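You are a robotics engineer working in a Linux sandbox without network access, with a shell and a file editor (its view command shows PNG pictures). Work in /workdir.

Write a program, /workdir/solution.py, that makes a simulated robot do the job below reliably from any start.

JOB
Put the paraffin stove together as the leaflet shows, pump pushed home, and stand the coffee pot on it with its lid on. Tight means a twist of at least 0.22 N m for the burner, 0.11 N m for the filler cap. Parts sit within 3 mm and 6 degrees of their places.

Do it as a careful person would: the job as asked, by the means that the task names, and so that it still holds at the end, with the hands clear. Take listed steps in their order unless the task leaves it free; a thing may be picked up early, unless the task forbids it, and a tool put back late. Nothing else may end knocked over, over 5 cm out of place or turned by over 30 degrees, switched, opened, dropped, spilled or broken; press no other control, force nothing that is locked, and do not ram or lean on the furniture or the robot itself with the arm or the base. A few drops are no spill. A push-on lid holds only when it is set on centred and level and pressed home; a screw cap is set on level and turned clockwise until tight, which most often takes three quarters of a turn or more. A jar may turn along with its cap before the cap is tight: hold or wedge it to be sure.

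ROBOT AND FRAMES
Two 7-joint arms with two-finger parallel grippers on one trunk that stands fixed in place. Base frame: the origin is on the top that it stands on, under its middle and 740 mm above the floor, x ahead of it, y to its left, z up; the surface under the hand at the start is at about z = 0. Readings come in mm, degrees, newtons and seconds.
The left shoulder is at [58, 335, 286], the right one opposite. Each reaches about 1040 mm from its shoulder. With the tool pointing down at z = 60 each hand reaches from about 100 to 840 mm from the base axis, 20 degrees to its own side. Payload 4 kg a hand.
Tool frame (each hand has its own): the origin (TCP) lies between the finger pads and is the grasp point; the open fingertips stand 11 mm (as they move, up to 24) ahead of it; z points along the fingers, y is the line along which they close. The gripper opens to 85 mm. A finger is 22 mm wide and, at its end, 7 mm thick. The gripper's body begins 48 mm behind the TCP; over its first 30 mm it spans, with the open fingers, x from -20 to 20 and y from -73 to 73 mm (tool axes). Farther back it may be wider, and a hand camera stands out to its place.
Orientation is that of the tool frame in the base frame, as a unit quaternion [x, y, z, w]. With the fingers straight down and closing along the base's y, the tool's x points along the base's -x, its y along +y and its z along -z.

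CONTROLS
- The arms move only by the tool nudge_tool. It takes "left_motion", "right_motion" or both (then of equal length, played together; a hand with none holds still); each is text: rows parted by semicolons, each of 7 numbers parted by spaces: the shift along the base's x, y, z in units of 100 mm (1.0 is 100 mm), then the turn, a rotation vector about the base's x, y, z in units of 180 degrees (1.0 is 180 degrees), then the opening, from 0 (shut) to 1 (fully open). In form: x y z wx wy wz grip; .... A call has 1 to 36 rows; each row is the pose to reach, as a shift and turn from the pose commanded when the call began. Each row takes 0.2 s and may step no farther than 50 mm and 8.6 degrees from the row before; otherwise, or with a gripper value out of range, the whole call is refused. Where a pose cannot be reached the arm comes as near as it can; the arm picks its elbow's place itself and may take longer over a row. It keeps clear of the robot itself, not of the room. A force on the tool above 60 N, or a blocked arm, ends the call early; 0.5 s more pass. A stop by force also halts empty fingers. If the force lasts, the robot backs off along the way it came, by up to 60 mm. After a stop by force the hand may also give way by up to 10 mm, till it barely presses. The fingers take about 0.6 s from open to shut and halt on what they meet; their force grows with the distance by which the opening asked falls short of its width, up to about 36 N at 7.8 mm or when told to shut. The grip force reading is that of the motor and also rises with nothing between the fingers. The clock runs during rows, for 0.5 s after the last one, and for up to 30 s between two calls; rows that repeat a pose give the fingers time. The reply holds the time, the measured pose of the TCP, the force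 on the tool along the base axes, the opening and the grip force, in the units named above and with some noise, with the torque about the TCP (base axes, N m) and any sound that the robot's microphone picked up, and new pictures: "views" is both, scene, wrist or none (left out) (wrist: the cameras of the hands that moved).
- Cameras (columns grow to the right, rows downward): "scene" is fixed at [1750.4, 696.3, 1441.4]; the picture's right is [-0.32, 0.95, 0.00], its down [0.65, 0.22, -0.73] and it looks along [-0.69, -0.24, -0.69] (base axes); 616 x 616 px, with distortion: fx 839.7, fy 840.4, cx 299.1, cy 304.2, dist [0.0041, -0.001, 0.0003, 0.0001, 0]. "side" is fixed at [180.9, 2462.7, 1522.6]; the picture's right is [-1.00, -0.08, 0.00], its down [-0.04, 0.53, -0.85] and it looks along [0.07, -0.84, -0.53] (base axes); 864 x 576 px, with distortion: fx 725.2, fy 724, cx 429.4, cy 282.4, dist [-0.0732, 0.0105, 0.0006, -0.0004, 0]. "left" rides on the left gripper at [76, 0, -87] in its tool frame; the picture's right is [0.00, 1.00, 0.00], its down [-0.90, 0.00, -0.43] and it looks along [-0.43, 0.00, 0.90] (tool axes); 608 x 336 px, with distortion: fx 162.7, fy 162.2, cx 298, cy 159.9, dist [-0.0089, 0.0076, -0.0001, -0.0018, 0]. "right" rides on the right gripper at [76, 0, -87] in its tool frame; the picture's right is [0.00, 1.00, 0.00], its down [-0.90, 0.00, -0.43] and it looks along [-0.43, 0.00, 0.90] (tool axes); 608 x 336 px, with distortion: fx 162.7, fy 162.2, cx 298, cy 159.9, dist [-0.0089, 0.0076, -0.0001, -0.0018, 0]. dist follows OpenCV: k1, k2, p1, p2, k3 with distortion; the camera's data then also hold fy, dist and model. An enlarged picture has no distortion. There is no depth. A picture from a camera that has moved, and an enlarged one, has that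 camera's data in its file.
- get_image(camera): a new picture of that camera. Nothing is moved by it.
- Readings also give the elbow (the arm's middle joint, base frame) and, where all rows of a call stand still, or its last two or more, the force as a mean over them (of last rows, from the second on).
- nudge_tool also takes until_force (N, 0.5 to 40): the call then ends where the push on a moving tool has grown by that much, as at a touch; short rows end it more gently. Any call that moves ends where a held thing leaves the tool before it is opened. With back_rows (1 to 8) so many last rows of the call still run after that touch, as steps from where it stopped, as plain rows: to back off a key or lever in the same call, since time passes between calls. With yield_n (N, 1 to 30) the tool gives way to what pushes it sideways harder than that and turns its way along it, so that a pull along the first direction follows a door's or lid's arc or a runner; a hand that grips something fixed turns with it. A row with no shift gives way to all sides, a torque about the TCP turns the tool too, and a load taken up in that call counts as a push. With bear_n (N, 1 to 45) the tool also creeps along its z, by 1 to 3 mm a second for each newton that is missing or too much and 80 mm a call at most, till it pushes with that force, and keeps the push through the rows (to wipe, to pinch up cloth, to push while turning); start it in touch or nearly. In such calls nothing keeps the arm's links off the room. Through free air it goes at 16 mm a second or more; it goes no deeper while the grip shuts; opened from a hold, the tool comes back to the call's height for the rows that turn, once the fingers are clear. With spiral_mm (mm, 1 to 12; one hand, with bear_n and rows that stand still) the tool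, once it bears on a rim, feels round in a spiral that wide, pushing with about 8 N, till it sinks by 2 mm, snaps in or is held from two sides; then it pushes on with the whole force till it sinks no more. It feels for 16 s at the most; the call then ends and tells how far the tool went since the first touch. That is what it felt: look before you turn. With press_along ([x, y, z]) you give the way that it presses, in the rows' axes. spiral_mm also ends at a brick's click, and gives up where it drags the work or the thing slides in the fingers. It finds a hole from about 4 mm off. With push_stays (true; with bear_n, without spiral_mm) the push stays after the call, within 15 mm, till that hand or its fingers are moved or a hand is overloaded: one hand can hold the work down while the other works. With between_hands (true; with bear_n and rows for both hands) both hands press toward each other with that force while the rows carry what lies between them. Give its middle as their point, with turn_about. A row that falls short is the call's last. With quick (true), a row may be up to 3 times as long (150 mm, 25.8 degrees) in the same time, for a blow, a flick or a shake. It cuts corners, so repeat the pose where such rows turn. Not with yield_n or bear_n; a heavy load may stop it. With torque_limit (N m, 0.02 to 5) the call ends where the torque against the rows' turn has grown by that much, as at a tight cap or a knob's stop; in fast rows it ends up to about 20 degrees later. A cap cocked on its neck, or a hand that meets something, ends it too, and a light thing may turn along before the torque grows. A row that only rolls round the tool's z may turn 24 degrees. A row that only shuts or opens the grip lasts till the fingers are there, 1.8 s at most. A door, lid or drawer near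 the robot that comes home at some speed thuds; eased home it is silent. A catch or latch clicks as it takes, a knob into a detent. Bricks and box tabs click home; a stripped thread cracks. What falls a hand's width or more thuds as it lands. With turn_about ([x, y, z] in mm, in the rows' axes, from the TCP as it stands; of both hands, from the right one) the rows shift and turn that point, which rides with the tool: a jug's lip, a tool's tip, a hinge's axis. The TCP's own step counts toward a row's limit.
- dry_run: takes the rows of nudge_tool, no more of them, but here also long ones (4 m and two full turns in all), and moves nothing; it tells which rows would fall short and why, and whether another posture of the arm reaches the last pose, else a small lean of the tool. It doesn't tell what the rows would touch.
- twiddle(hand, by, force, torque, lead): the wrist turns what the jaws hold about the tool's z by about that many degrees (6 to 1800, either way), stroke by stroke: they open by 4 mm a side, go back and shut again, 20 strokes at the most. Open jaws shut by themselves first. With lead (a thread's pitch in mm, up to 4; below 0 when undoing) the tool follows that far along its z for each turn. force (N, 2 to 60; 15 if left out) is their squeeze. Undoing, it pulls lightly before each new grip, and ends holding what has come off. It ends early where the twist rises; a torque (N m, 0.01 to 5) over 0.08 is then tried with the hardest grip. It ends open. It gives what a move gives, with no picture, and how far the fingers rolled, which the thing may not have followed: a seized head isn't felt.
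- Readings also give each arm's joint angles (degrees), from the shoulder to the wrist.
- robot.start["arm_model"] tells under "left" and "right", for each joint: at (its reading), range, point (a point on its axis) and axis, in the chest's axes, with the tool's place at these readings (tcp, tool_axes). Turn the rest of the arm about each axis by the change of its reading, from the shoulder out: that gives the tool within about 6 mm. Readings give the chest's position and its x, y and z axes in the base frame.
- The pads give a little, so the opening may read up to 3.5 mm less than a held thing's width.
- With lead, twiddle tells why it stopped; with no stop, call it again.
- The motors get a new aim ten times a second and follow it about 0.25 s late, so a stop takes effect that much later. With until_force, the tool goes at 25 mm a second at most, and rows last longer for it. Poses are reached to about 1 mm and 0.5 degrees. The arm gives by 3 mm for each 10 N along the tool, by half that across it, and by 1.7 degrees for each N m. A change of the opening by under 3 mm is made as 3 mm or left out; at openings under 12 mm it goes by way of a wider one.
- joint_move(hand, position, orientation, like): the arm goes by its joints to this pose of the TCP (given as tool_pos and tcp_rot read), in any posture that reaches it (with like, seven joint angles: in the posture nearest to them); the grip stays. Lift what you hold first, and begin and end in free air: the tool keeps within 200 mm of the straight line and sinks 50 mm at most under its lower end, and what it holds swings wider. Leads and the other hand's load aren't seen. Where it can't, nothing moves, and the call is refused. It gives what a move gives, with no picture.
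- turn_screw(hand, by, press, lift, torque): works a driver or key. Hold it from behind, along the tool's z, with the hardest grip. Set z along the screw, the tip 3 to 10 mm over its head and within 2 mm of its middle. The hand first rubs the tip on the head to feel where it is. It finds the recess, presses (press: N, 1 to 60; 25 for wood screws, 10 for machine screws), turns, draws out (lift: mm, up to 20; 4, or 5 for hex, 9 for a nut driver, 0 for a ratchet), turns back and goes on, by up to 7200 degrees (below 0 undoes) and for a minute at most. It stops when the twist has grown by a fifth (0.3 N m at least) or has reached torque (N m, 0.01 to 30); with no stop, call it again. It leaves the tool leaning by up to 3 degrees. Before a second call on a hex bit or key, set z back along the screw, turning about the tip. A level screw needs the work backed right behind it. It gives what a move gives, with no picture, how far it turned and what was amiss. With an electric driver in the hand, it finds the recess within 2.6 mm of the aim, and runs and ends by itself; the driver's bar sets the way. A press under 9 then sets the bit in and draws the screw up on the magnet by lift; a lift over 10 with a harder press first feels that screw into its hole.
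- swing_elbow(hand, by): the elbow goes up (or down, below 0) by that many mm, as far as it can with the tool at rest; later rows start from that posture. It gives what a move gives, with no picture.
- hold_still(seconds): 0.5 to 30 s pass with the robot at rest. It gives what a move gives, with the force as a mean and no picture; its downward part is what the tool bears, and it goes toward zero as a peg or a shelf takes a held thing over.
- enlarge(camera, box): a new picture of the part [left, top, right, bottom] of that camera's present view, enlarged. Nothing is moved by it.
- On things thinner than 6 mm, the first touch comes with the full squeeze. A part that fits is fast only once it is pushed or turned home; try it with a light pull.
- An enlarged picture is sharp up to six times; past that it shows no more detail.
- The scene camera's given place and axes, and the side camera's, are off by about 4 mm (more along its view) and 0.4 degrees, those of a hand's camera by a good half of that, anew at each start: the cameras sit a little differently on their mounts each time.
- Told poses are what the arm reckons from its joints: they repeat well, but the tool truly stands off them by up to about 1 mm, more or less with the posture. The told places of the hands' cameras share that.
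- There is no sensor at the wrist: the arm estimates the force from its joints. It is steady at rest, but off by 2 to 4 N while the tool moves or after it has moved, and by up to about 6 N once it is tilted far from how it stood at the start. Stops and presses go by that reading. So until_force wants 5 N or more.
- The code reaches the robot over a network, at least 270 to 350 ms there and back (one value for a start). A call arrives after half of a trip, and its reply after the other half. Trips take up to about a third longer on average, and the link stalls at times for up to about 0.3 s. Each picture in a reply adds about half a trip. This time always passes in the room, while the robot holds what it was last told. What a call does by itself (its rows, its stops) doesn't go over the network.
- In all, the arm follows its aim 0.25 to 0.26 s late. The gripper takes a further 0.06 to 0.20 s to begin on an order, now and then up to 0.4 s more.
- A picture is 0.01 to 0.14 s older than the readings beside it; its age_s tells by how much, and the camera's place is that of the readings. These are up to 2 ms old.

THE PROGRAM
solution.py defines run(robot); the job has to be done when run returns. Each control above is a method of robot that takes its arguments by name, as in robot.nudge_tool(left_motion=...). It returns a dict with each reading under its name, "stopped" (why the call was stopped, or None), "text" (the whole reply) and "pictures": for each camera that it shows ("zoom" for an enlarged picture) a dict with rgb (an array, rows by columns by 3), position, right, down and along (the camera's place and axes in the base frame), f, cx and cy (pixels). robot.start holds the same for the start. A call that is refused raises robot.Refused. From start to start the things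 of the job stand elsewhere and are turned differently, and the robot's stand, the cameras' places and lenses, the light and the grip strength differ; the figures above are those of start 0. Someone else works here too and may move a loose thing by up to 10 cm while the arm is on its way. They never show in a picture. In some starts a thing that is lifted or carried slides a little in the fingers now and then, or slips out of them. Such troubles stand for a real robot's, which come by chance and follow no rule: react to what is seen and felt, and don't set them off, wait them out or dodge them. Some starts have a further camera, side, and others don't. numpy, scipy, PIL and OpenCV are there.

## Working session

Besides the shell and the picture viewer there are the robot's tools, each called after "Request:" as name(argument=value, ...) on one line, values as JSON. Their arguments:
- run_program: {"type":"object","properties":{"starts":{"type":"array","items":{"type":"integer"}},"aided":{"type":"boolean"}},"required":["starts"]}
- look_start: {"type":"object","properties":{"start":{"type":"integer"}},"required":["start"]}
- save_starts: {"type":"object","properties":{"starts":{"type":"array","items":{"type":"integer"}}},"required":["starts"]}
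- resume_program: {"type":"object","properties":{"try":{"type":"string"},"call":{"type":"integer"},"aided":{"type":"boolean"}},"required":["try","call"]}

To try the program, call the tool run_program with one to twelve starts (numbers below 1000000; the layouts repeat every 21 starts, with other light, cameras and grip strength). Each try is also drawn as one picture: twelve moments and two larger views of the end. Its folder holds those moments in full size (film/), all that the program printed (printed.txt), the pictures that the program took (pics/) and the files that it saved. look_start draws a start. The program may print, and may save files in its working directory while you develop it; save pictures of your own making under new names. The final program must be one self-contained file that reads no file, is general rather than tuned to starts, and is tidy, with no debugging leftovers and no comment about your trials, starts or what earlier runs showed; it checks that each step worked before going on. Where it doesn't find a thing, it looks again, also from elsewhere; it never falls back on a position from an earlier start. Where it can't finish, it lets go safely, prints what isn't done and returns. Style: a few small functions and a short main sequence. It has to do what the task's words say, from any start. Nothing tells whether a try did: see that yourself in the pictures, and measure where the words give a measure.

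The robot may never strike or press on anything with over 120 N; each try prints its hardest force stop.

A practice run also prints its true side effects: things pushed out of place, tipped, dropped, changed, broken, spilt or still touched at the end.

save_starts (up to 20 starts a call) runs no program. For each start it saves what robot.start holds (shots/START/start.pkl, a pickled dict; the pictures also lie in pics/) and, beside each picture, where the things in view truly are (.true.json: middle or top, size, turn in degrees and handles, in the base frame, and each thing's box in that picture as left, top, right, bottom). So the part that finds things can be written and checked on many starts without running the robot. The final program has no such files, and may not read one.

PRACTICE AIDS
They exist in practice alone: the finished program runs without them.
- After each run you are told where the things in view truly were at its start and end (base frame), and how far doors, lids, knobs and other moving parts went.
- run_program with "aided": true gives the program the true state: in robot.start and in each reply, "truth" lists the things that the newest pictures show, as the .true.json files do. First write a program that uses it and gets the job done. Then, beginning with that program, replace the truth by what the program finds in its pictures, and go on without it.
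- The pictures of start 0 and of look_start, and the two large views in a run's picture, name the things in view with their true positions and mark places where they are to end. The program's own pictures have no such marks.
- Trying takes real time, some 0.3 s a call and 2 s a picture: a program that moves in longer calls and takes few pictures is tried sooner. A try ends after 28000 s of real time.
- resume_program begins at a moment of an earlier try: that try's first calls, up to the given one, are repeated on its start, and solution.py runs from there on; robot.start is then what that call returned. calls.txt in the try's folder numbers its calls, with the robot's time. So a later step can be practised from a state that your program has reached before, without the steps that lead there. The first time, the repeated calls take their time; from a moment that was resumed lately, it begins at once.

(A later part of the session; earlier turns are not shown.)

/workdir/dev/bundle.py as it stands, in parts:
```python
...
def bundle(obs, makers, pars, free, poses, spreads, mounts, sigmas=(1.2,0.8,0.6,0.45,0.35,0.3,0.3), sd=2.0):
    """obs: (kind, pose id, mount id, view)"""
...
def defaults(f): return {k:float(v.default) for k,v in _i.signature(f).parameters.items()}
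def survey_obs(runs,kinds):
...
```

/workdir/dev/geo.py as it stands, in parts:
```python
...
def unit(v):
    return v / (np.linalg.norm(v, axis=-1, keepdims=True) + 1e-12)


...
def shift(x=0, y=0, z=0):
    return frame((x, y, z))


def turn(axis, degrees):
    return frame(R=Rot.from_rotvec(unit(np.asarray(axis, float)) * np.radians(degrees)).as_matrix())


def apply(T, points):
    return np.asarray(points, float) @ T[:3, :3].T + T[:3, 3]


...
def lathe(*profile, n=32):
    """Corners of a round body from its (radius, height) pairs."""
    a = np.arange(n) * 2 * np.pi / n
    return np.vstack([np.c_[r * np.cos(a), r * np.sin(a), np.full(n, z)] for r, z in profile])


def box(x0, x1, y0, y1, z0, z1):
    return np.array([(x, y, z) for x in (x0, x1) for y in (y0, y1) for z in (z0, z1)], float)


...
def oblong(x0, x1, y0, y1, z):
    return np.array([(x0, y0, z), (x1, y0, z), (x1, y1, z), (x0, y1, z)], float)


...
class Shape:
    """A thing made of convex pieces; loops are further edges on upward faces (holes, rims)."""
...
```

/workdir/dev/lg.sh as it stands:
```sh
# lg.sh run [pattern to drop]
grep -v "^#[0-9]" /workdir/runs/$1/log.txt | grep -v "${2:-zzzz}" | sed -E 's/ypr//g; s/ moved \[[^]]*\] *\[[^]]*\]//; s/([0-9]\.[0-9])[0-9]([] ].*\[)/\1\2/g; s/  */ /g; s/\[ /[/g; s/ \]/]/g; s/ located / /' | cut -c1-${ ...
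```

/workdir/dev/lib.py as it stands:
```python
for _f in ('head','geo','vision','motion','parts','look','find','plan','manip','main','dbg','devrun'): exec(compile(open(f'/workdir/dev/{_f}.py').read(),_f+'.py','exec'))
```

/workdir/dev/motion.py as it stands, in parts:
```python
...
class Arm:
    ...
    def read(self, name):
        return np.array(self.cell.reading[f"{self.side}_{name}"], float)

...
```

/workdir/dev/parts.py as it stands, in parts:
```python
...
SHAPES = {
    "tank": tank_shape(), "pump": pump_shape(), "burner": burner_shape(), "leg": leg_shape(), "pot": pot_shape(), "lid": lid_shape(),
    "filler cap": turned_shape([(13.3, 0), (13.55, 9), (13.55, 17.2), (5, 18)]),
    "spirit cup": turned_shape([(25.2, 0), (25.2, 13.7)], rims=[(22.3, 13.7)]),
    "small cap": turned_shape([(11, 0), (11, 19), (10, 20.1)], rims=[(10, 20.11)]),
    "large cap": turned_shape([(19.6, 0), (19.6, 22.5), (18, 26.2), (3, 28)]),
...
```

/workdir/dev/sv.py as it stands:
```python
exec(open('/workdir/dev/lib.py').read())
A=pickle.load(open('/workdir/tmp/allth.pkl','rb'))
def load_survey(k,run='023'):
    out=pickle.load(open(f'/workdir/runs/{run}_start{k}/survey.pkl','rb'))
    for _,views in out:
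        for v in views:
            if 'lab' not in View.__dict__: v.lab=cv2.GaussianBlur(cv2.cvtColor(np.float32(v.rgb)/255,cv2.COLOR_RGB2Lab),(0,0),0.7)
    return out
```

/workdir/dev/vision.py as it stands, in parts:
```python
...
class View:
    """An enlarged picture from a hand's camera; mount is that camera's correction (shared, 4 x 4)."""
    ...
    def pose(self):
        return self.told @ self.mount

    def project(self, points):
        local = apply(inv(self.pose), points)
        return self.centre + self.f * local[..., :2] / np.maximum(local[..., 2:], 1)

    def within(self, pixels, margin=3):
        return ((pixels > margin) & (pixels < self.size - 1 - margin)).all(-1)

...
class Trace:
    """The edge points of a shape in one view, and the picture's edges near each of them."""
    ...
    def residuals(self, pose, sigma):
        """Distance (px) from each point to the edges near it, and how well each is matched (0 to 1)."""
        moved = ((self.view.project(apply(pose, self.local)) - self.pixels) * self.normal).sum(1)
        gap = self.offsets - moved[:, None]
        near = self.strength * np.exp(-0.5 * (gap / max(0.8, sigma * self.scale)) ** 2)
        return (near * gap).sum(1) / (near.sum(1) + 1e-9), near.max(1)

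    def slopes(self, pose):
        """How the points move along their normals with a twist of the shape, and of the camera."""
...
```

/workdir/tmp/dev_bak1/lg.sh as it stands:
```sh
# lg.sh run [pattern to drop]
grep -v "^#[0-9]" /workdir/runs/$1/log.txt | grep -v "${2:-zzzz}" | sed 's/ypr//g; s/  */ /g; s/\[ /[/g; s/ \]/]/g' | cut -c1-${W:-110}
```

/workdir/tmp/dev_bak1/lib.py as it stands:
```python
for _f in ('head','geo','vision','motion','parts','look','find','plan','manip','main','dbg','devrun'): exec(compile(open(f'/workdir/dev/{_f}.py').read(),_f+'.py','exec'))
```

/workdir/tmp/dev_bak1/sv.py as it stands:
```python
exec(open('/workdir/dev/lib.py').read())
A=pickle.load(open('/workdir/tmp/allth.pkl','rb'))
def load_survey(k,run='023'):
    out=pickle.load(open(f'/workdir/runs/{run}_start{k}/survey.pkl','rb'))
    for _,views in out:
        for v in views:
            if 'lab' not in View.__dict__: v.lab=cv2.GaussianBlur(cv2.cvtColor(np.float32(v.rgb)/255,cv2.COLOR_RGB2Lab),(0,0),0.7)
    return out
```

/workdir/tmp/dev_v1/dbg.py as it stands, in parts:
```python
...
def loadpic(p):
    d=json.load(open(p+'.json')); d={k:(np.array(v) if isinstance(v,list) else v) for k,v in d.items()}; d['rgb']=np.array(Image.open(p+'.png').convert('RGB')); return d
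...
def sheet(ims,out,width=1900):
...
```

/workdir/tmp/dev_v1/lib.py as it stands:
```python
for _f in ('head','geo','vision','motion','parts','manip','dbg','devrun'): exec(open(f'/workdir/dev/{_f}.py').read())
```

View /workdir/tmp/m.png

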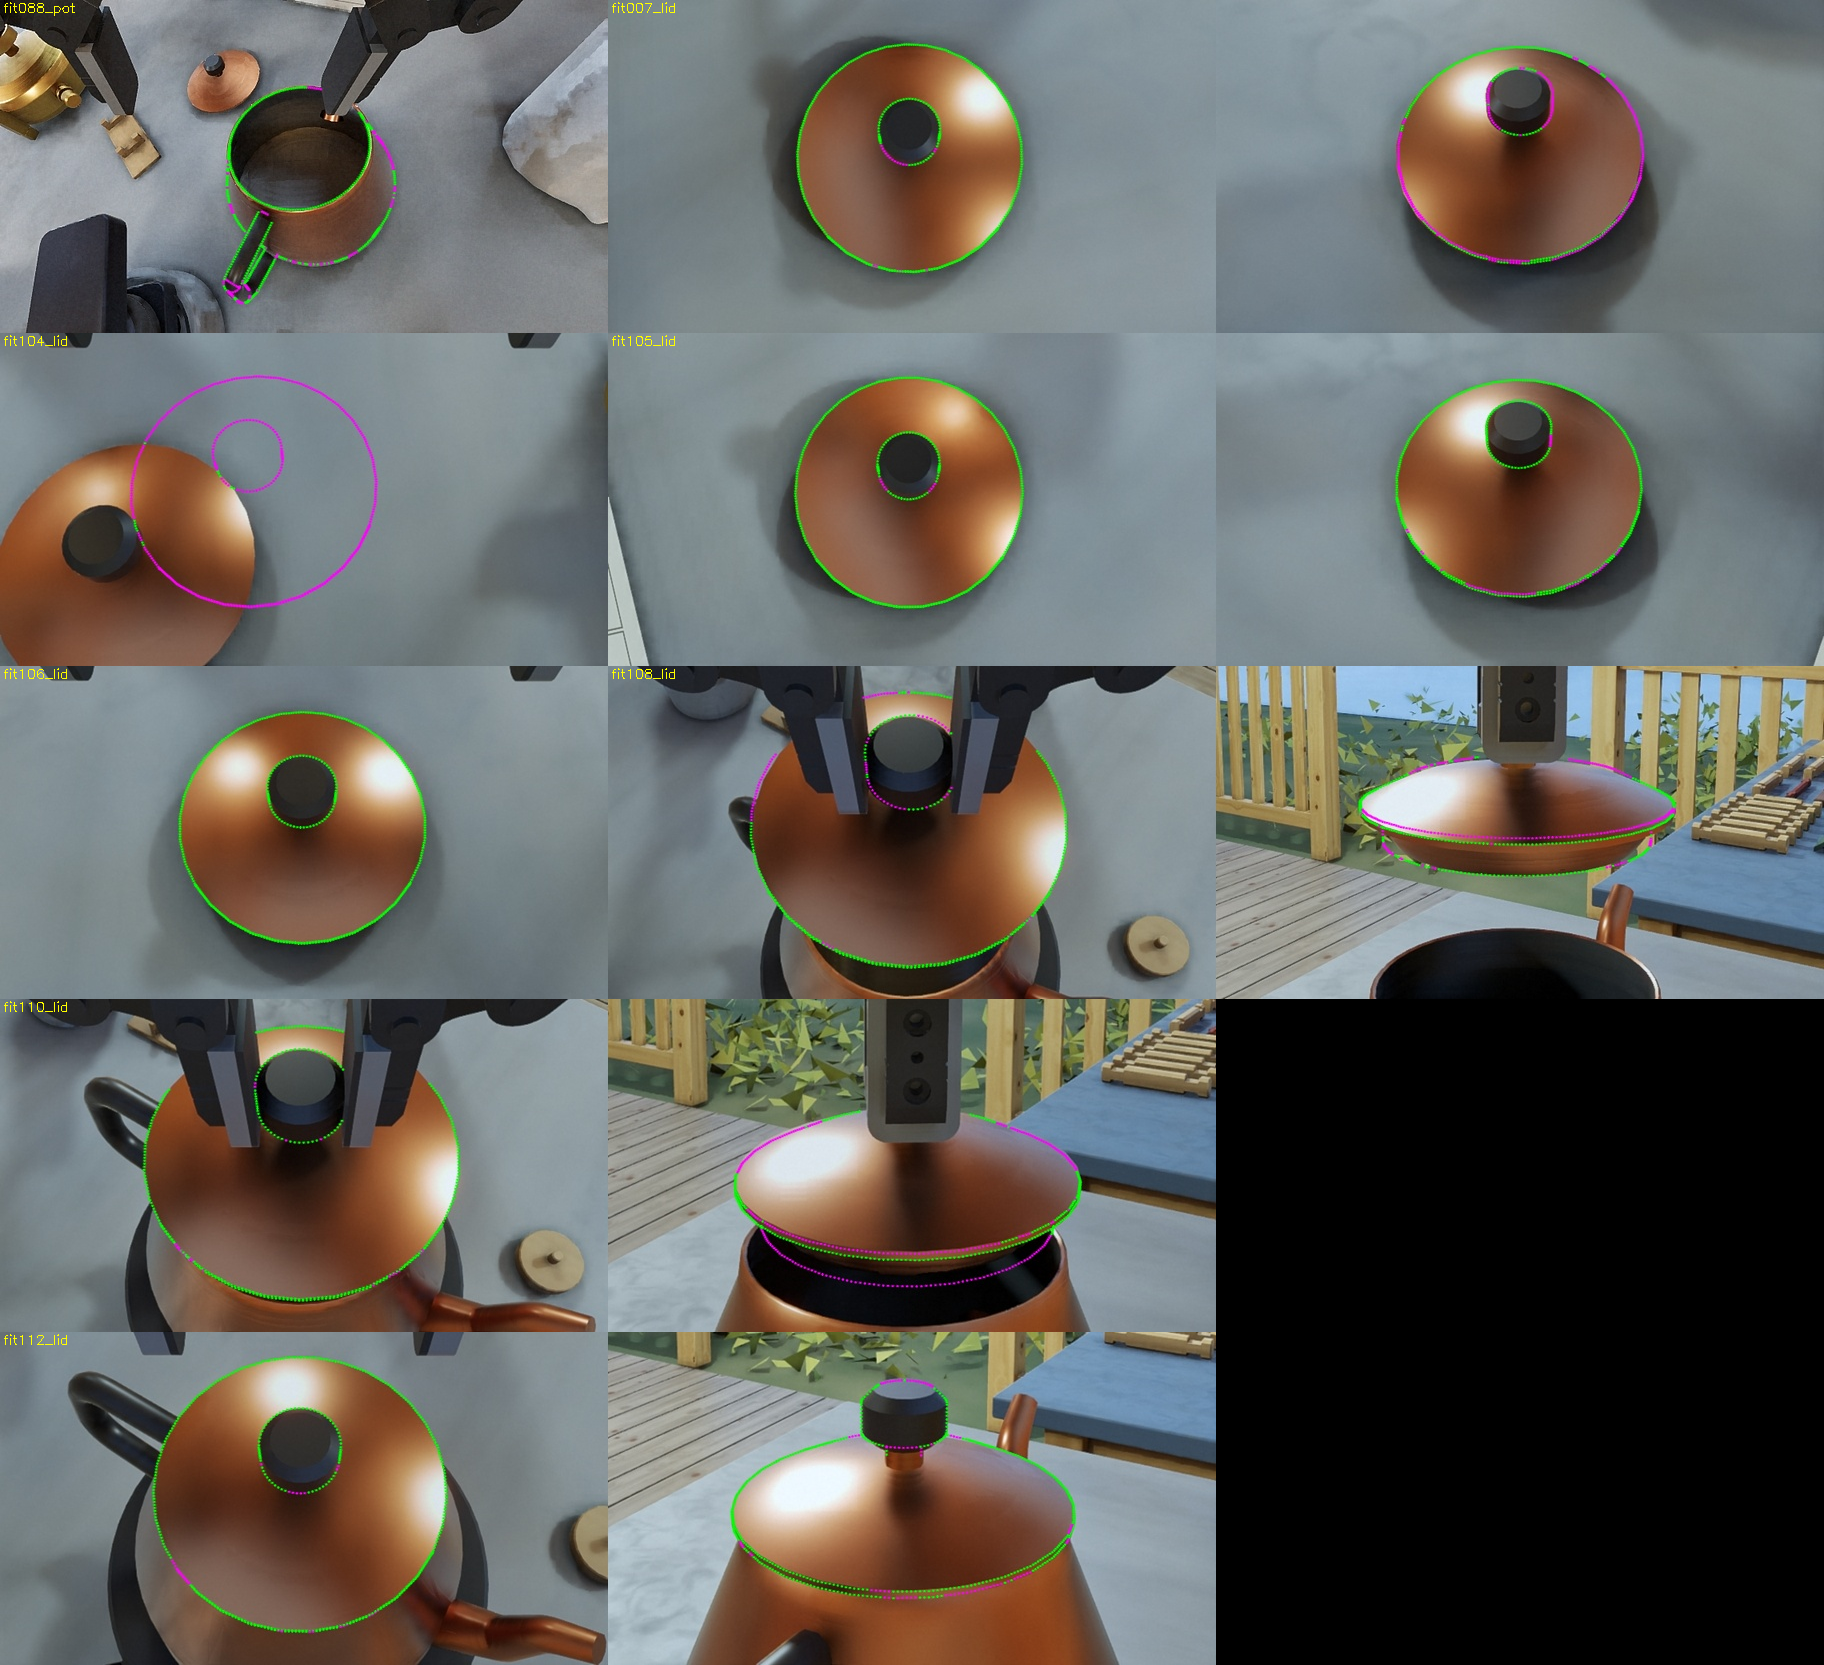

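```bash
cd /workdir && echo ==== 50; W=130 sh dev/lg.sh 025_start50 | sed -n '/detect burner/,$p' | head -40; echo ==== 48; W=130 sh dev/lg.sh 025_start48 "twiddled\|push \|votes\|detect" | sed -n '/###### leg/,$p' | head -16;  echo ==== 44; grep -B4 -A3 FAILED runs/025_start44/log.txt | cut -c1-200; grep -h "^== \|trouble" runs/025_start4[2478]/log.txt | cut -c1-40 | paste - - - -
```

```text
==== 50
detect burner
 votes [0.11 0.1 0.09 0.09]
 burner 0.2 [767.97 -96.29 7.38] [86.1 10.76 68.78] [0.14 0.24 0.23 0.22]
detect small cap
 votes [1.07 0.16 0.12 0.09]
 small cap 0.5 [251.54 -71.81 -0.] [-90.88 -0. 0.] [0.52 0.52 0.52 0.36]
detect burner
 votes [0.13 0.12 0.11 0.1]
 burner 0.1 [0.35 83.15 19.39] [-0.45 0.88 89.02] [0.17 0.19 0.19 0.19]
detect burner
 votes [0.27 0.14 0.12 0.12]
 burner 0.1 [73.06 -0.15 7.11] [-93.82 5.83 66.03] [0.13 0.13 0.14 0.13]
 burner 0.1 [422.41 693.79 27.87] [-139.99 -4.79 123.25] [0.08 0.18 0.17 0.16]
 burner 0.2 [768.16 -96.09 7.05] [84.85 13.62 68.53] [0.14 0.23 0.23 0.15]
cpu 345
==== 48
###### leg
plan leg left 0.4 grasp 0 first 0.3 None
 leg 0.5 [622.18 328.57 18.49] [164.34 -2.87 -0.23] [0.5 0.5 0.47 0.42]
 tank 0.5 [429.57 140.78 -0.14] [143.5 0. 0.] [0.51 0.51 0.51 0.51]
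 leg 0.6 [345.78 103.02 96.17] [-156.5 0.02 -0.17] [0.66 0.66 0.48 0.52]
 tank 0.4 [429.56 140.99 -0.25] [143.53 0. 0.] [0.44 0.44 0.45 0.44]
 leg 0.7 [345.68 105.72 64.67] [-156.52 0.02 -0.37] [0.71 0.71 0.64 0.61]
 lowered -0.18
 tank 0.4 [429.48 140.88 -0.19] [143.52 0. 0.] [0.46 0.46 0.45 0.46]
 leg 0.6 [345.11 105.1 19.75] [-156.5 -0.49 -0.5] [0.61 0.61 0.54 0.51]
== leg off 0.3 mm 0.7 deg [0.6 -0.86 -0.06] [-0.02 -0.49 -0.5]
###### leg
plan leg left inf grasp 0 first 0.3 None
!!!! FAILED neither hand can take the leg to its place
###### leg
plan leg left inf grasp 0 first 0.3 None
==== 44
#251 t=653.7 nudge_tool {'until_force': 9} R p=[455.4, 135.1, 109.6] F=[-0.9, 0.2, 1.6] T=[0.23, -0.25, -0.07] w=26.4 g=39.6 stopped in row 8 (right hand): the force on the tool changed by as much as 
   lowered 4.12
#252 t=655.0 nudge_tool  L p=[351.9, 75.1, 211.9] F=[1.0, 0.2, 0.9] T=[-0.18, 0.22, 0.02] w=30.4 g=0.0 
#253 joint_move REFUSED it found no way there; nothing moved
!!!! FAILED the left arm found no clear way
#254 t=658.1 nudge_tool  R p=[456.0, 135.2, 139.8] F=[-1.2, -0.3, -0.5] T=[0.34, -0.33, -0.25] w=26.4 g=39.7 
#255 t=659.4 nudge_tool  L p=[351.9, 75.1, 211.8] F=[1.2, 0.4, 0.9] T=[-0.19, 0.23, 0.01] w=50.4 g=0.1 
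#256 t=661.3 nudge_tool  L p=[301.3, 46.4, 252.1] F=[0.7, 0.5, 1.0] T=[-0.24, 0.05, -0.14] w=50.4 g=0.1 
trouble 8.5	== pump off 0.5 mm 1.2 deg [-0.55 -0.41 	== filler cap off 0.2 mm 0.5 deg [-0.27 	== spirit cup off 0.7 mm 0.4 deg [-0.49 
== burner off 0.3 mm 0.2 deg [ 0.02  0.2	== small cap off 0.4 mm 0.1 deg [-0.08 -	== large cap off 0.2 mm 0.2 deg [-0.06  	== leg off 1.5 mm 1.0 deg [ 0.09 -0.01 -
== leg off 1.5 mm 1.5 deg [1.49 2.25 0.2	== leg off 0.4 mm 0.8 deg [0.3  0.73 0.4	== ring off 3.0 mm 0.2 deg [-0.83  1.08 	== ring off 0.9 mm 0.6 deg [-0.14 -0.36 
== pot off 1.3 mm 1.6 deg [-0.53 -0.18  	== lid off 1.0 mm 0.2 deg [-0.05 -0.5  -	trouble inf	== pump off 1.1 mm 0.4 deg [-0.01 -1.06 
== filler cap off 0.2 mm 0.7 deg [-0.19 	== spirit cup off 0.4 mm 0.3 deg [0.16 0	== burner off 0.5 mm 0.6 deg [ 0.32 -0.4	== small cap off 0.4 mm 0.3 deg [0.02 0.
== large cap off 0.2 mm 0.4 deg [ 0.14 -	== leg off 1.6 mm 1.2 deg [ 0.24 -0.08 -	== leg off 0.4 mm 0.3 deg [ 0.08  0.06 -	== leg off 0.7 mm 1.4 deg [1.21 0.16 0.6
== ring off 1.9 mm 0.8 deg [ 1.04 -0.19 	== pot off 0.9 mm 1.0 deg [ 0.07 -0.29  	== lid off 1.1 mm 0.2 deg [-0.09  0.75 -	trouble 6.2
== pump off 1.1 mm 0.3 deg [ 0.93  0.7  	== filler cap off 0.2 mm 0.3 deg [-0.06 	== spirit cup off 0.7 mm 0.2 deg [-0.49 	== burner off 0.4 mm 0.1 deg [0.15 0.41 
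== small cap off 0.7 mm 0.2 deg [ 0.01  	== large cap off 0.2 mm 0.4 deg [ 0.02  	== leg off 1.8 mm 1.0 deg [ 0.13  0.93 -	== leg off 0.3 mm 0.4 deg [-0.13 -0.33 -
== leg off 1.6 mm 1.3 deg [0.59 1.53 0.7	== ring off 1.2 mm 1.0 deg [ 0.79 -0.01 	trouble 8.0	== pump off 0.8 mm 1.7 deg [-1.95  0.15 
== filler cap off 0.4 mm 0.4 deg [-0.22 	== spirit cup off 1.0 mm 0.2 deg [-0.89 	== burner off 0.3 mm 0.2 deg [ 0.12  0.1	== small cap off 0.0 mm 0.5 deg [-0.08  
== large cap off 0.3 mm 0.5 deg [ 0.1  -	== leg off 0.3 mm 0.7 deg [ 0.64 -0.86 -		
```

```bash
cd /workdir && cat > tmp/w.py <<'E'
import sys
exec(open('/workdir/dev/lib.py').read())
run,pt=sys.argv[1],np.array(sys.argv[2].split(','),float); lo,hi=int(sys.argv[3]),int(sys.argv[4])
ims=[]
for f in sorted(glob.glob(f'/workdir/runs/{run}/pics/*_zoom.json')):
    n=int(os.path.basename(f).split('_')[0])
    if not lo<=n<=hi: continue
    v=View(loadpic(f[:-5]),np.eye(4)); p=v.project(pt[None])[0]; d=apply(inv(v.pose),pt)[2]
    if v.within(p,0) and d>0:
        r=int(90*v.f/d); M=np.float32([[1,0,r-p[0]],[0,1,r-p[1]]]); im=cv2.resize(cv2.warpAffine(v.rgb[:,:,::-1],M,(2*r,2*r)),(260,260),interpolation=cv2.INTER_CUBIC)
        cv2.putText(im,f'{n} {v.f/d:.2f}',(3,14),0,.5,(0,255,255)); ims.append(im)
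sheet(ims,'/workdir/tmp/m.png',1600)
E
python3 tmp/w.py 025_start50 376,601,20 0 400
```

```text
(no output)
```

View /workdir/tmp/m.png

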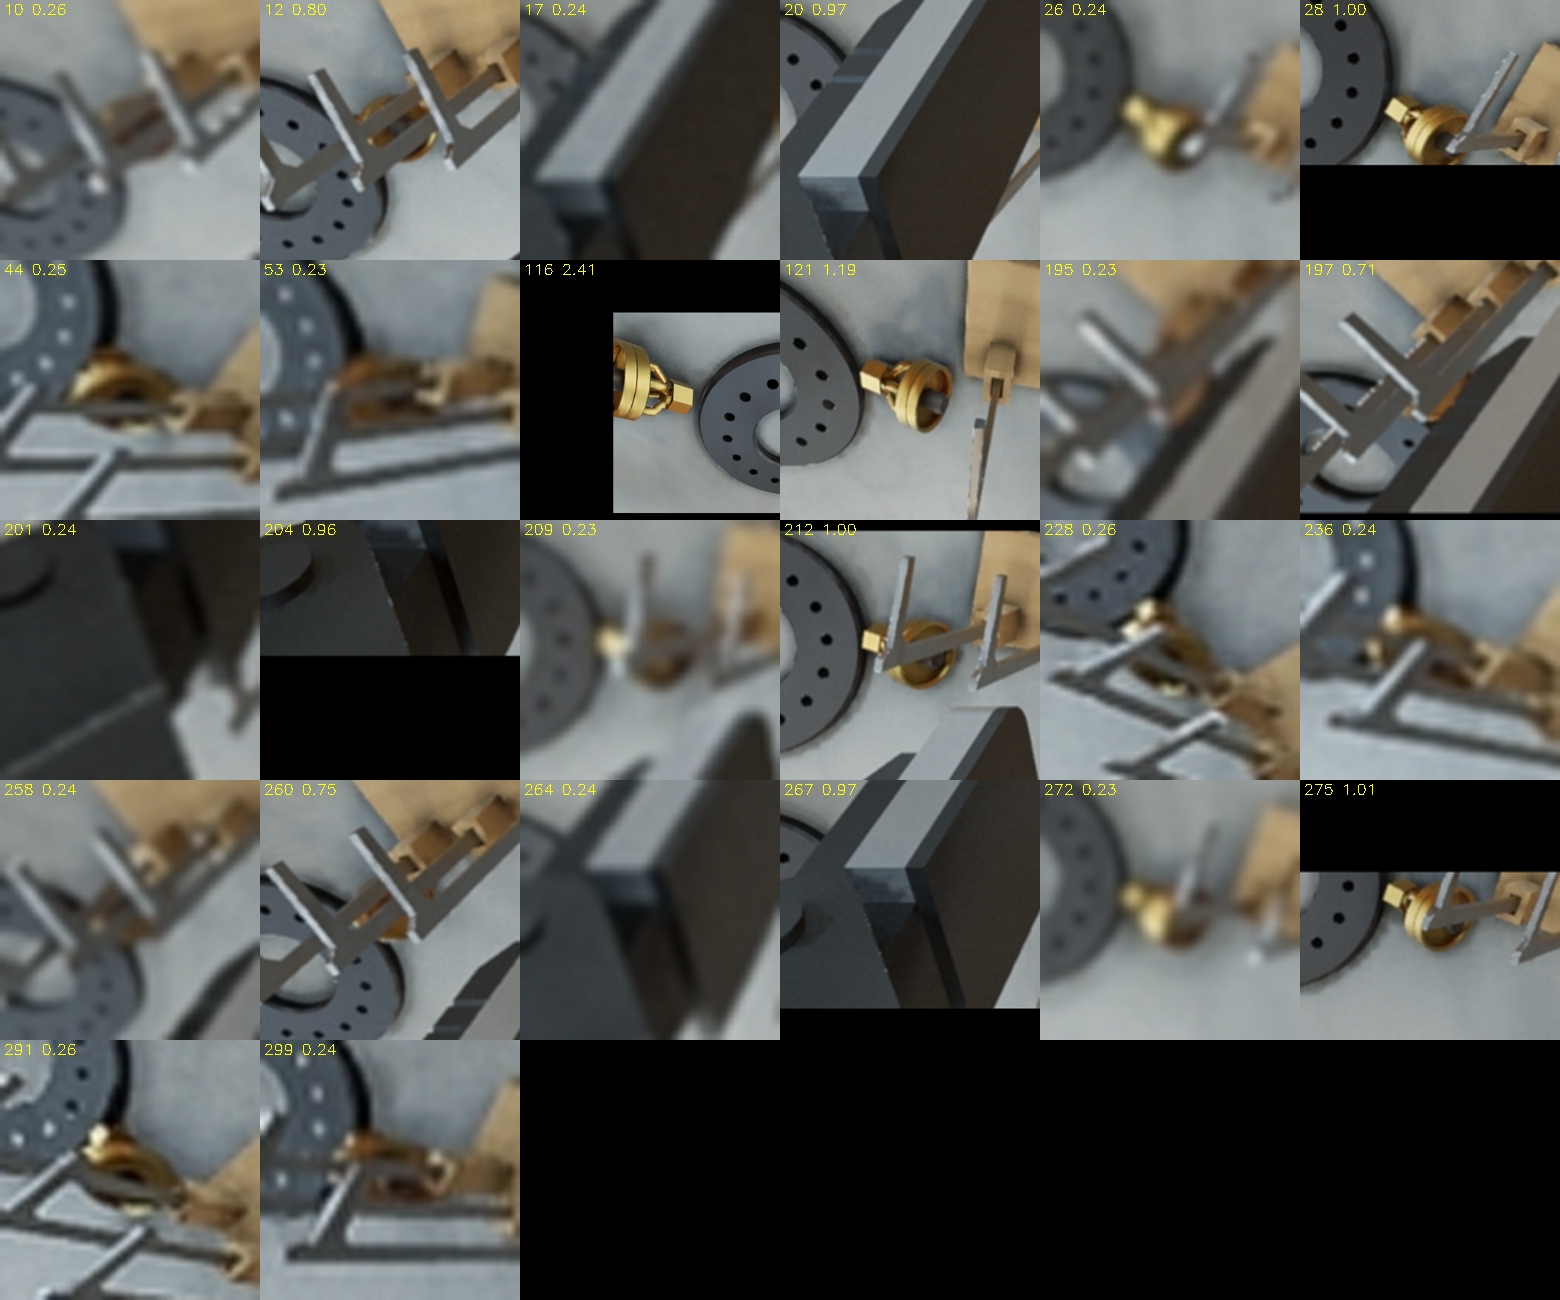

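```bash
cd /workdir && python3 tmp/w.py 025_start42 246,-45,20 200 720 && python3 - <<'E'
import cv2
im=cv2.imread('/workdir/tmp/m.png'); print(im.shape); cv2.imwrite('/workdir/tmp/m.png',cv2.resize(im,None,fx=.6,fy=.6,interpolation=cv2.INTER_AREA))
E
sed -n '/###### lid/,$p' runs/025_start42/log.txt | head -9 | cut -c1-160
```

```text
(1820, 1560, 3)
###### lid
plan lid left 0.5 grasp 0 first 0.1 None
#663 t=1663.8 joint_move  R p=[218.6, -187.8, 246.7] F=[2.6, 0.7, -0.5] T=[0.12, 0.26, -0.16] w=59.3 g=0.0 q=[60, 15, -2, 112, 14, 85, -68] 
#664 t=1666.6 joint_move  R p=[332.5, -160.6, 393.0] F=[0.3, -0.2, -1.4] T=[0.15, 0.25, 0.21] w=59.3 g=0.0 q=[42, 5, 5, 86, 6, 95, -33] 
#665 t=1669.3 joint_move  R p=[375.2, -245.9, 594.5] F=[1.6, 1.0, -0.8] T=[0.02, 0.37, 0.08] w=59.3 g=0.0 q=[17, -5, 2, 60, 0, 105, 0] 
#666 t=1670.9 nudge_tool  L p=[418.7, 162.6, 338.1] F=[0.7, 2.7, 0.1] T=[-0.43, 0.13, -0.26] w=85.2 g=0.1 
#667 t=1672.5 joint_move  L p=[418.0, 164.6, 370.9] F=[0.6, 3.0, -1.7] T=[-0.45, 0.0, -0.33] w=85.2 g=0.0 q=[38, -3, 7, 101, 8, 63, -113] 
#668 t=1678.5 joint_move  L p=[258.4, -13.8, 370.3] F=[-0.9, 2.6, 0.9] T=[-0.45, -0.1, -0.09] w=85.2 g=0.1 q=[60, 11, 1, 82, 0, 86, -14] 
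#669 t=1681.7 joint_move  L p=[257.9, -14.2, 120.1] F=[1.4, 1.7, -0.2] T=[-0.36, 0.12, 0.16] w=85.2 g=0.1 q=[59, 26, -1, 112, 0, 42, -14] 
```

View /workdir/tmp/m.png

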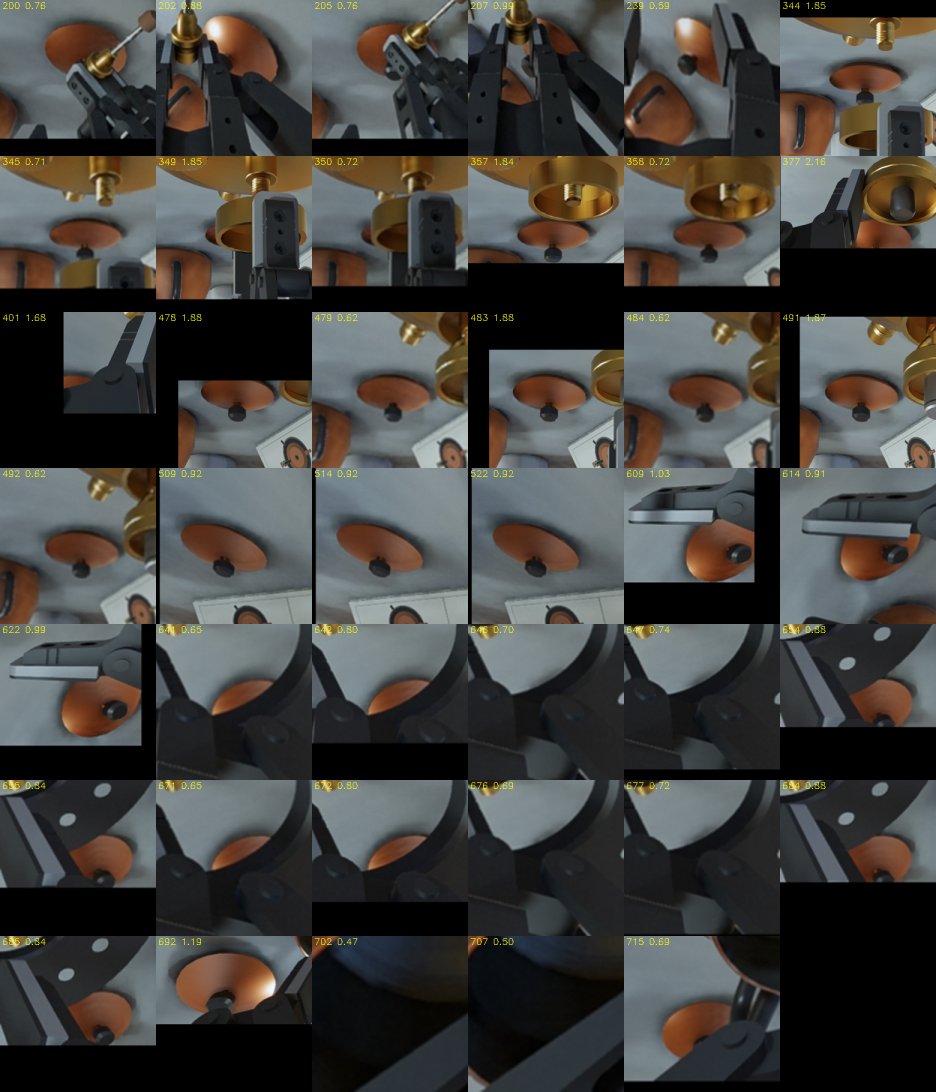

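```bash
cd /workdir && cat dev/rv.py dev/bundle.py | head -90; python3 - <<'E'
import cv2,numpy as np
im=cv2.imread('/workdir/runs/025_start64/fit069_tank.jpg'); print(im.shape)
a=im[60:336,608+130:608+450]
cv2.imwrite('/workdir/tmp/m.png',cv2.resize(a,None,fx=3.5,fy=3.5,interpolation=cv2.INTER_CUBIC))
E
```

```text
# loads the fits of a run with their pictures: F = load_fits('024_start49'); F[n] = (kind, pose, views)
exec(open('/workdir/dev/sv.py').read())
def load_fits(run, want=None):
    d=f'/workdir/runs/{run}/'; index={}
    for j in glob.glob(d+'pics/*zoom*.json'):
        c=json.load(open(j)); index[tuple(np.round(np.r_[c['position'],c['along'][:2],c['f'],c['cx'],c['cy']],1))]=j[:-5]
    keys=np.array(list(index)); names=list(index.values()); F={}
    with open(d+'fits.pkl','rb') as f:
        while True:
            try: e=pickle.load(f)
            except EOFError: break
            if want and not want(e): continue
            views=[]
            for v in e['views']:
                k=np.r_[v['told'][:3,3],v['told'][:2,2],v['f'],v['centre']]; dist=np.abs(keys-k).max(1); c=np.flatnonzero(dist<dist.min()+1e-6)
                w=View(loadpic(names[c[0]]),v['mount'].copy()); w.blockers=[(Shape(p,step=50),T) for p,T in v['blockers']]; w.name=names[c[0]]; views.append(w)
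            F[e['n']]=(e['kind'],e['pose'],views)
    return F
exec(open('/workdir/dev/rv.py').read())
def bundle(obs, makers, pars, free, poses, spreads, mounts, sigmas=(1.2,0.8,0.6,0.45,0.35,0.3,0.3), sd=2.0):
    """obs: (kind, pose id, mount id, view)"""
    idx={}; n=0; prior=[]
    for k in free:
        for p in free[k]: idx[k,p]=n; n+=1; prior.append(sd)
    rad=np.r_[1,1,1,[np.pi/180]*3]
    for p in poses: idx['p',p]=n; n+=6; prior+=list(np.array(spreads[p])*rad+1e-6)
    for m in mounts: idx['m',m]=n; n+=6; prior+=list(np.array([2.3,2.3,2.3,.25,.25,.25])*rad)
    prior=np.array(prior); total=np.zeros(n)
    for m in mounts: total[idx['m',m]:idx['m',m]+6]=np.r_[mounts[m][:3,3],Rot.from_matrix(mounts[m][:3,:3]).as_rotvec()]
    for sig in sigmas:
        S={}; D={}; tree={}
        for k in {o[0] for o in obs}:
            S[k]=makers[k](**pars[k]) if k in makers else SHAPES[k]; tree[k]=cKDTree(S[k].points); D[k]=[]
            for p in free.get(k,()):
                s2=makers[k](**{**pars[k],p:pars[k][p]+0.02}); d,i=cKDTree(s2.points).query(S[k].points); dd=(s2.points[i]-S[k].points)/0.02; dd[d>0.08]=0; D[k].append(dd)
        H=np.diag(1/prior**2); b=-total/prior**2; sc={}
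        for k,p,m,v in obs:
            v.mount=mounts[m]; t=Trace(S[k],poses[p],v,max(2.5,2.5*sig))
            if not len(t.local): continue
            gap,mt=t.residuals(poses[p],sig); Jp,Jc=t.slopes(poses[p]); ii=tree[k].query(t.local)[1]
            J=np.c_[Jp,Jc,np.array([(Jp[:,:3]*d[ii]).sum(1) for d in D[k]]).reshape(-1,len(ii)).T]
            c=np.r_[np.arange(6)+idx['p',p],np.arange(6)+idx['m',m],[idx[k,q] for q in free.get(k,())]].astype(int)
            w=t.weight*mt/(mt+.2)/(3*t.scale*max(sig,.3))**2
            H[np.ix_(c,c)]+=J.T@(J*w[:,None]); b[c]+=J.T@(w*gap)
            sc.setdefault(k,[]).append((t.weight@t.residuals(poses[p],0.4)[1],t.weight.sum()))
        st=np.linalg.solve(H,b); total+=st
        for k in free:
            for p in free[k]: pars[k][p]+=st[idx[k,p]]
        for p in poses: poses[p]=twisted(poses[p],st[idx['p',p]:idx['p',p]+6])
        for m in mounts: mounts[m][:]=twisted(mounts[m],st[idx['m',m]:idx['m',m]+6])
        print(sig,{k:round(float(np.sum(v,0)[0]/np.sum(v,0)[1]),2) for k,v in sorted(sc.items())},flush=True)
    e=np.sqrt(np.diag(np.linalg.inv(H)))
    for k in free: print(k,' '.join(f'{p}={pars[k][p]:.1f}({e[idx[k,p]]:.1f})' for p in free[k]))
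    for m in mounts: print(m,show(mounts[m]),e[idx['m',m]:idx['m',m]+3].round(2))
def m_tank(r0=73.6,z0=2.9,r1=81.7,z1=19,z2=49.7,r3=75.7,z3=62,rr=8.4,rz=90,sr=4.85,sz=104,fx=-23.9,fy=-45.7,fr=11,fz=78,gz=88,tr=11.2,te=94,tz=38,ti=9,R=91,a=8.2,b=5.3,k0=2,k1=58,ia=6.6,ib=3.6):
    so=[turn(Z,g)@shift(R) for g in (60,180,300)]; tube=shift(z=tz)@turn(Y,90)
    body=lathe((r0,z0),(r1,z1),(r1,z2),(r3,z3),(58,70),(10,77),n=48)
    centre=[lathe((rr,70),(rr,rz)),lathe((sr,rz),(sr,sz-1),(sr-1,sz),n=16)]; filler=[lathe((fr,65),(fr,fz)),lathe((sr,fz),(sr,gz-1),(sr-1,gz),n=16)]
    pieces=[body,*centre,*(apply(shift(fx,fy),p) for p in filler),apply(tube,lathe((tr,70),(tr,te)))]+[apply(s,box(-a,a,-b,b,k0,k1)) for s in so]
    return Shape(pieces,[apply(tube,lathe((ti,te+.01))),*(apply(s,oblong(-ia,ia,-ib,ib,k1)) for s in so)])
def m_ring(r=80.1,h=10,ri=34.1): return turned_shape([(r,0),(r,h)],rims=[(ri,h)],step=1.5)
def m_pot(r0=55.2,z0=.5,r1=60.8,z1=5.1,z2=35.6,r3=40.4,z3=90.5,h0=76.7,x1=85,h1=77.9,x2=92.7,h2=48,x3=88.2,h3=34,h4=24,hr=5.1,s0=32.3,sx1=-76,s1=46.7,sx2=-82,s2=71.8,sx3=-95.6,s3=88.4,q0=9.9,q1=7.4,q2=5.8,q3=4.2):
    handle=[(44,0,h0),(x1,0,h1),(x2,0,h2),(x3,0,h3),(58,0,h4)]; spout=[((-58,0,s0),q0),((sx1,0,s1),q1),((sx2,0,s2),q2),((sx3,0,s3),q3)]
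    return Shape([lathe((r0,z0),(r1,z1),(r1,z2),(r3,z3),n=48)]+[rod(a,b,hr) for a,b in zip(handle,handle[1:])]+[rod(a,b,ra,rb) for (a,ra),(b,rb) in zip(spout,spout[1:])])
import inspect as _i
def defaults(f): return {k:float(v.default) for k,v in _i.signature(f).parameters.items()}
def survey_obs(runs,kinds):
    obs=[]; poses={}; spreads={}; mounts={}
    for run in runs:
        F=load_fits(run,lambda e:e['n']<=14); cal={}
        for n in (1,2): cal[n]=F[n][2][0].mount.copy(); mounts[run,n]=cal[n].copy()
        for n,(kind,pose,views) in F.items():
            kind='tank' if kind=='cal' else kind
            if kind not in kinds or ((run,kind) in poses and norm(poses[run,kind][:2,3]-pose[:2,3])>10): continue
            pose=pose.copy(); pose[2,3]=0; poses[run,kind]=pose; spreads[run,kind]=(3,3,0,0,0,2)
            for v in views: obs.append((kind,(run,kind),(run,min(cal,key=lambda c:np.abs(cal[c]-v.mount).max())),v))
    return obs,poses,spreads,mounts
(666, 1824, 3)
```

View /workdir/tmp/m.png

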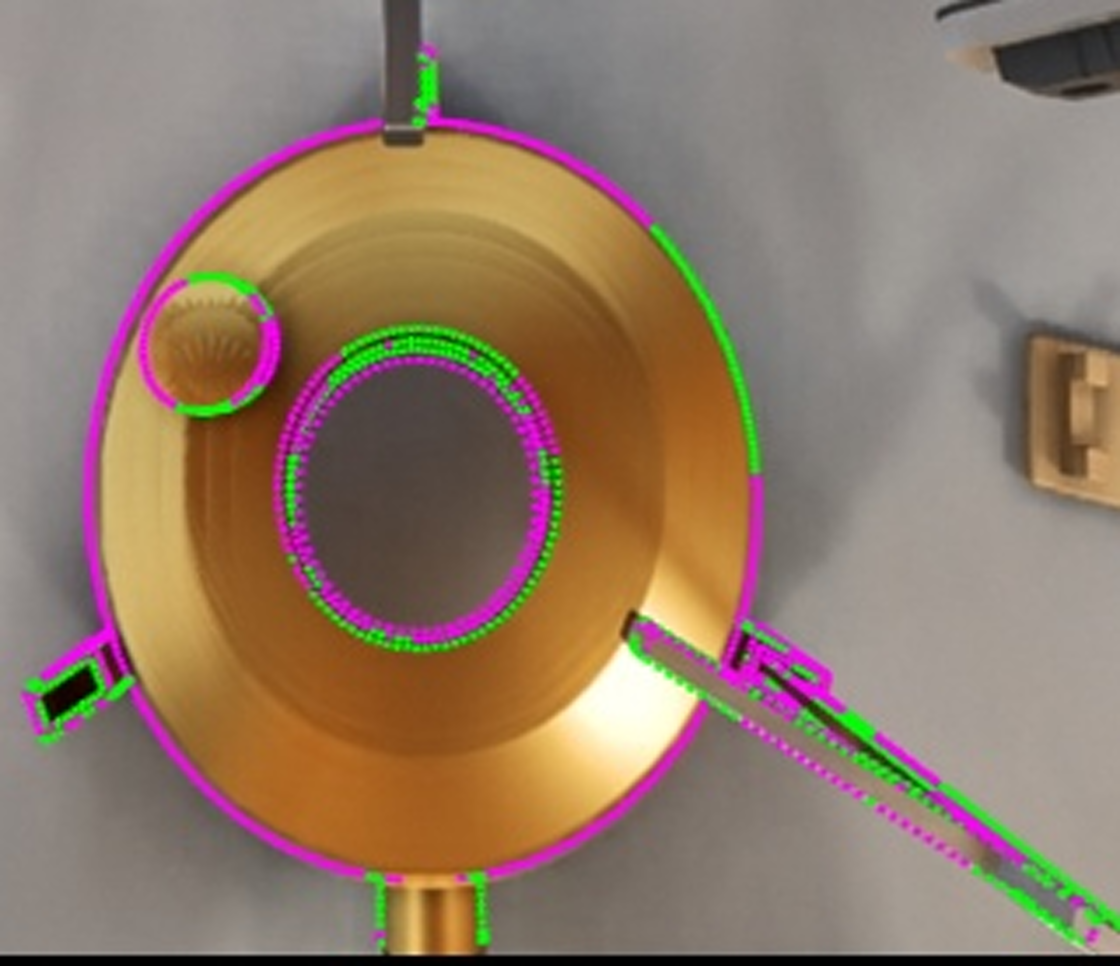

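```bash
cd /workdir
cat > tmp/b2.py <<'E'
exec(open('/workdir/dev/bundle.py').read())
runs=['025_start%d'%s for s in (42,44,45,46,47,48,50,64,74)]
obs,poses,spreads,mounts=survey_obs(runs,{'tank','pot','ring','lid','spirit cup','large cap','filler cap','small cap','peg'})
obs=[o for o in obs if norm(o[3].pose[:3,3]-poses[o[1]][:3,3])<700]
print(len(obs))
def diag(shape):
    R=[]
    for k,p,m,v in obs:
        if k!='tank': continue
        v.mount=mounts[m]; t=Trace(shape,poses[p],v,3)
        if not len(t.local) or t.scale<1.2: continue
        gap,mt=t.residuals(poses[p],0.8)
        cam=apply(inv(poses[p]),v.pose[:3,3]); Jp,_=t.slopes(poses[p]); n=unit(Jp[:,:3]); sc=norm(Jp[:,:3],axis=1)
        sgn=np.sign((n*(t.local-[0,0,35])).sum(1)); n=n*sgn[:,None]; g=gap/sc*sgn
        r=norm(t.local[:,:2],axis=1); body=(np.abs(t.local[:,None]-shape.pieces[0][None]).max(2).min(1)<6)&(r>50)&(r<83.5)&(mt>.3)
        sup=(shape.pieces[0]@n.T).max(0)-(t.local*n).sum(1); body&=sup<0.3
        R.append(np.c_[np.degrees(np.arcsin(n[body,2])),g[body]])
    R=np.vstack(R)
    print(' '.join(f'{a}:{np.median(R[(R[:,0]>=a)&(R[:,0]<a+8),1]):.2f}({((R[:,0]>=a)&(R[:,0]<a+8)).sum()})' for a in range(-60,70,8) if ((R[:,0]>=a)&(R[:,0]<a+8)).sum()>30))
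diag(SHAPES['tank'])
def m_tank2(a0=75.3,a1=79.5,a2=82,a3=82.3,a4=81.8,a5=79.5,a6=76.4,b6=66,b7=70,rr=8.7,rz=90.3,sr=5,sz=103.5,fx=-24,fy=-46,fr=11,fz=77.5,gz=88,tr=11.1,te=94.3,tz=38,ti=9,R=91,a=8.3,b=5.3,k0=2.3,k1=57.9,ia=6.6,ib=3.5):
    so=[turn(Z,g)@shift(R) for g in (60,180,300)]; tube=shift(z=tz)@turn(Y,90)
    body=lathe((a0,5.4),(a1,13),(a2,22),(a3,34),(a4,45),(a5,53.5),(a6,60),(68,b6),(58,b7),(10,77),n=48)
    centre=[lathe((rr,70),(rr,rz)),lathe((sr,rz),(sr,sz-1),(sr-1,sz),n=16)]; filler=[lathe((fr,65),(fr,fz)),lathe((sr,fz),(sr,gz-1),(sr-1,gz),n=16)]
    pieces=[body,*centre,*(apply(shift(fx,fy),p) for p in filler),apply(tube,lathe((tr,70),(tr,te)))]+[apply(s,box(-a,a,-b,b,k0,k1)) for s in so]
    return Shape(pieces,[apply(tube,lathe((ti,te+.01))),*(apply(s,oblong(-ia,ia,-ib,ib,k1)) for s in so)])
pars={'tank':defaults(m_tank2)}; free={'tank':list(pars['tank'])}
bundle(obs,{'tank':m_tank2},pars,free,poses,spreads,mounts,sigmas=(0.8,0.6,0.45,0.35,0.3,0.3),sd=1.0)
diag(m_tank2(**pars['tank']))
pickle.dump((pars,poses,mounts),open('/workdir/tmp/b2.pkl','wb'))
E
time python3 tmp/b2.py
```

```text
220
-36:-0.21(67) -28:0.00(185) -20:-0.10(2566) -12:-0.17(1471) -4:-0.09(3810) 4:0.05(3067) 12:0.14(2436) 20:-0.08(5242) 28:-0.02(2438) 36:0.02(3001) 44:0.10(2802) 52:0.15(156)
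0.8 {'filler cap': 0.66, 'large cap': 0.61, 'lid': 0.68, 'peg': 0.58, 'pot': 0.58, 'ring': 0.63, 'small cap': 0.7, 'spirit cup': 0.66, 'tank': 0.47}
0.6 {'filler cap': 0.7, 'large cap': 0.67, 'lid': 0.69, 'peg': 0.59, 'pot': 0.58, 'ring': 0.64, 'small cap': 0.71, 'spirit cup': 0.68, 'tank': 0.54}
0.45 {'filler cap': 0.71, 'large cap': 0.68, 'lid': 0.7, 'peg': 0.61, 'pot': 0.58, 'ring': 0.65, 'small cap': 0.7, 'spirit cup': 0.69, 'tank': 0.55}
0.35 {'filler cap': 0.71, 'large cap': 0.68, 'lid': 0.7, 'peg': 0.61, 'pot': 0.58, 'ring': 0.66, 'small cap': 0.7, 'spirit cup': 0.69, 'tank': 0.55}
0.3 {'filler cap': 0.71, 'large cap': 0.68, 'lid': 0.7, 'peg': 0.61, 'pot': 0.58, 'ring': 0.66, 'small cap': 0.69, 'spirit cup': 0.69, 'tank': 0.55}
0.3 {'filler cap': 0.71, 'large cap': 0.68, 'lid': 0.71, 'peg': 0.61, 'pot': 0.58, 'ring': 0.66, 'small cap': 0.69, 'spirit cup': 0.69, 'tank': 0.55}
tank a0=74.8(0.2) a1=79.6(0.0) a2=82.2(0.0) a3=82.3(1.0) a4=82.5(0.0) a5=79.3(0.0) a6=76.9(0.0) b6=67.4(0.1) b7=70.0(1.0) rr=8.7(0.0) rz=90.6(0.0) sr=5.0(0.0) sz=103.7(0.1) fx=-24.0(0.0) fy=-46.1(0.0) fr=10.9(0.0) fz=77.4(0.0) gz=88.3(0.1) tr=11.1(0.0) te=94.2(0.0) tz=38.0(0.0) ti=10.0(0.1) R=91.2(0.0) a=8.2(0.0) b=5.3(0.0) k0=2.4(0.1) k1=58.0(0.0) ia=6.7(0.0) ib=3.7(0.0)
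('025_start42', 1) [-1.42 -0.73 -1.29] ypr [ 0.01  0.15 -0.1 ] [0.13 0.1  0.05]
('025_start42', 2) [-1.04 -0.77 -1.21] ypr [-0.49 -0.03  0.11] [0.16 0.14 0.07]
('025_start44', 1) [-0.98  1.68  1.92] ypr [-0.16 -0.05 -0.14] [0.11 0.1  0.05]
('025_start44', 2) [1.71 1.63 3.02] ypr [-0.36 -0.   -0.25] [0.15 0.16 0.08]
('025_start45', 1) [-2.06 -0.09  1.03] ypr [-0.25  0.34 -0.01] [0.1  0.09 0.05]
('025_start45', 2) [ 0.16  2.87 -1.01] ypr [-0.36  0.58  0.23] [0.24 0.2  0.09]
('025_start46', 1) [-0.95  0.56 -3.2 ] ypr [0.06 0.1  0.37] [0.14 0.11 0.05]
('025_start46', 2) [-1.05 -1.12 -1.87] ypr [ 0.36 -0.14  0.06] [0.14 0.14 0.08]
('025_start47', 1) [ 1.49 -1.25 -3.67] ypr [-0.19 -0.06 -0.23] [0.12 0.09 0.05]
('025_start47', 2) [-2.65  0.27 -1.77] ypr [0.19 0.07 0.  ] [0.18 0.16 0.07]
('025_start48', 1) [-1.6   2.38 -1.08] ypr [-0.19  0.24  0.14] [0.13 0.11 0.05]
('025_start48', 2) [-1.56 -0.55 -1.06] ypr [-0.19  0.39  0.06] [0.14 0.13 0.07]
('025_start50', 1) [ 0.92 -0.16  0.63] ypr [-0.34  0.35 -0.08] [0.15 0.11 0.06]
('025_start50', 2) [1.07 0.71 1.69] ypr [-0.19  0.22 -0.1 ] [0.16 0.13 0.06]
('025_start64', 1) [-0.84  1.5  -0.89] ypr [0.02 0.07 0.07] [0.16 0.13 0.06]
('025_start64', 2) [-2.23  1.26  0.89] ypr [-0.21 -0.03  0.06] [0.12 0.1  0.06]
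('025_start74', 1) [ 1.04  0.62 -0.75] ypr [0.02 0.1  0.1 ] [0.2  0.17 0.07]
('025_start74', 2) [-0.28 -1.57  1.93] ypr [-0.64  0.12  0.27] [0.12 0.09 0.05]
-36:-0.40(59) -28:-0.32(158) -20:0.01(3385) -12:-0.01(1737) -4:-0.11(4931) 4:0.07(3370) 12:0.15(2754) 20:-0.16(6010) 28:-0.07(2640) 36:0.11(3182) 44:0.24(2982) 52:-0.06(150)
real	0m33.945s
user	0m52.258s
sys	0m0.829s
```

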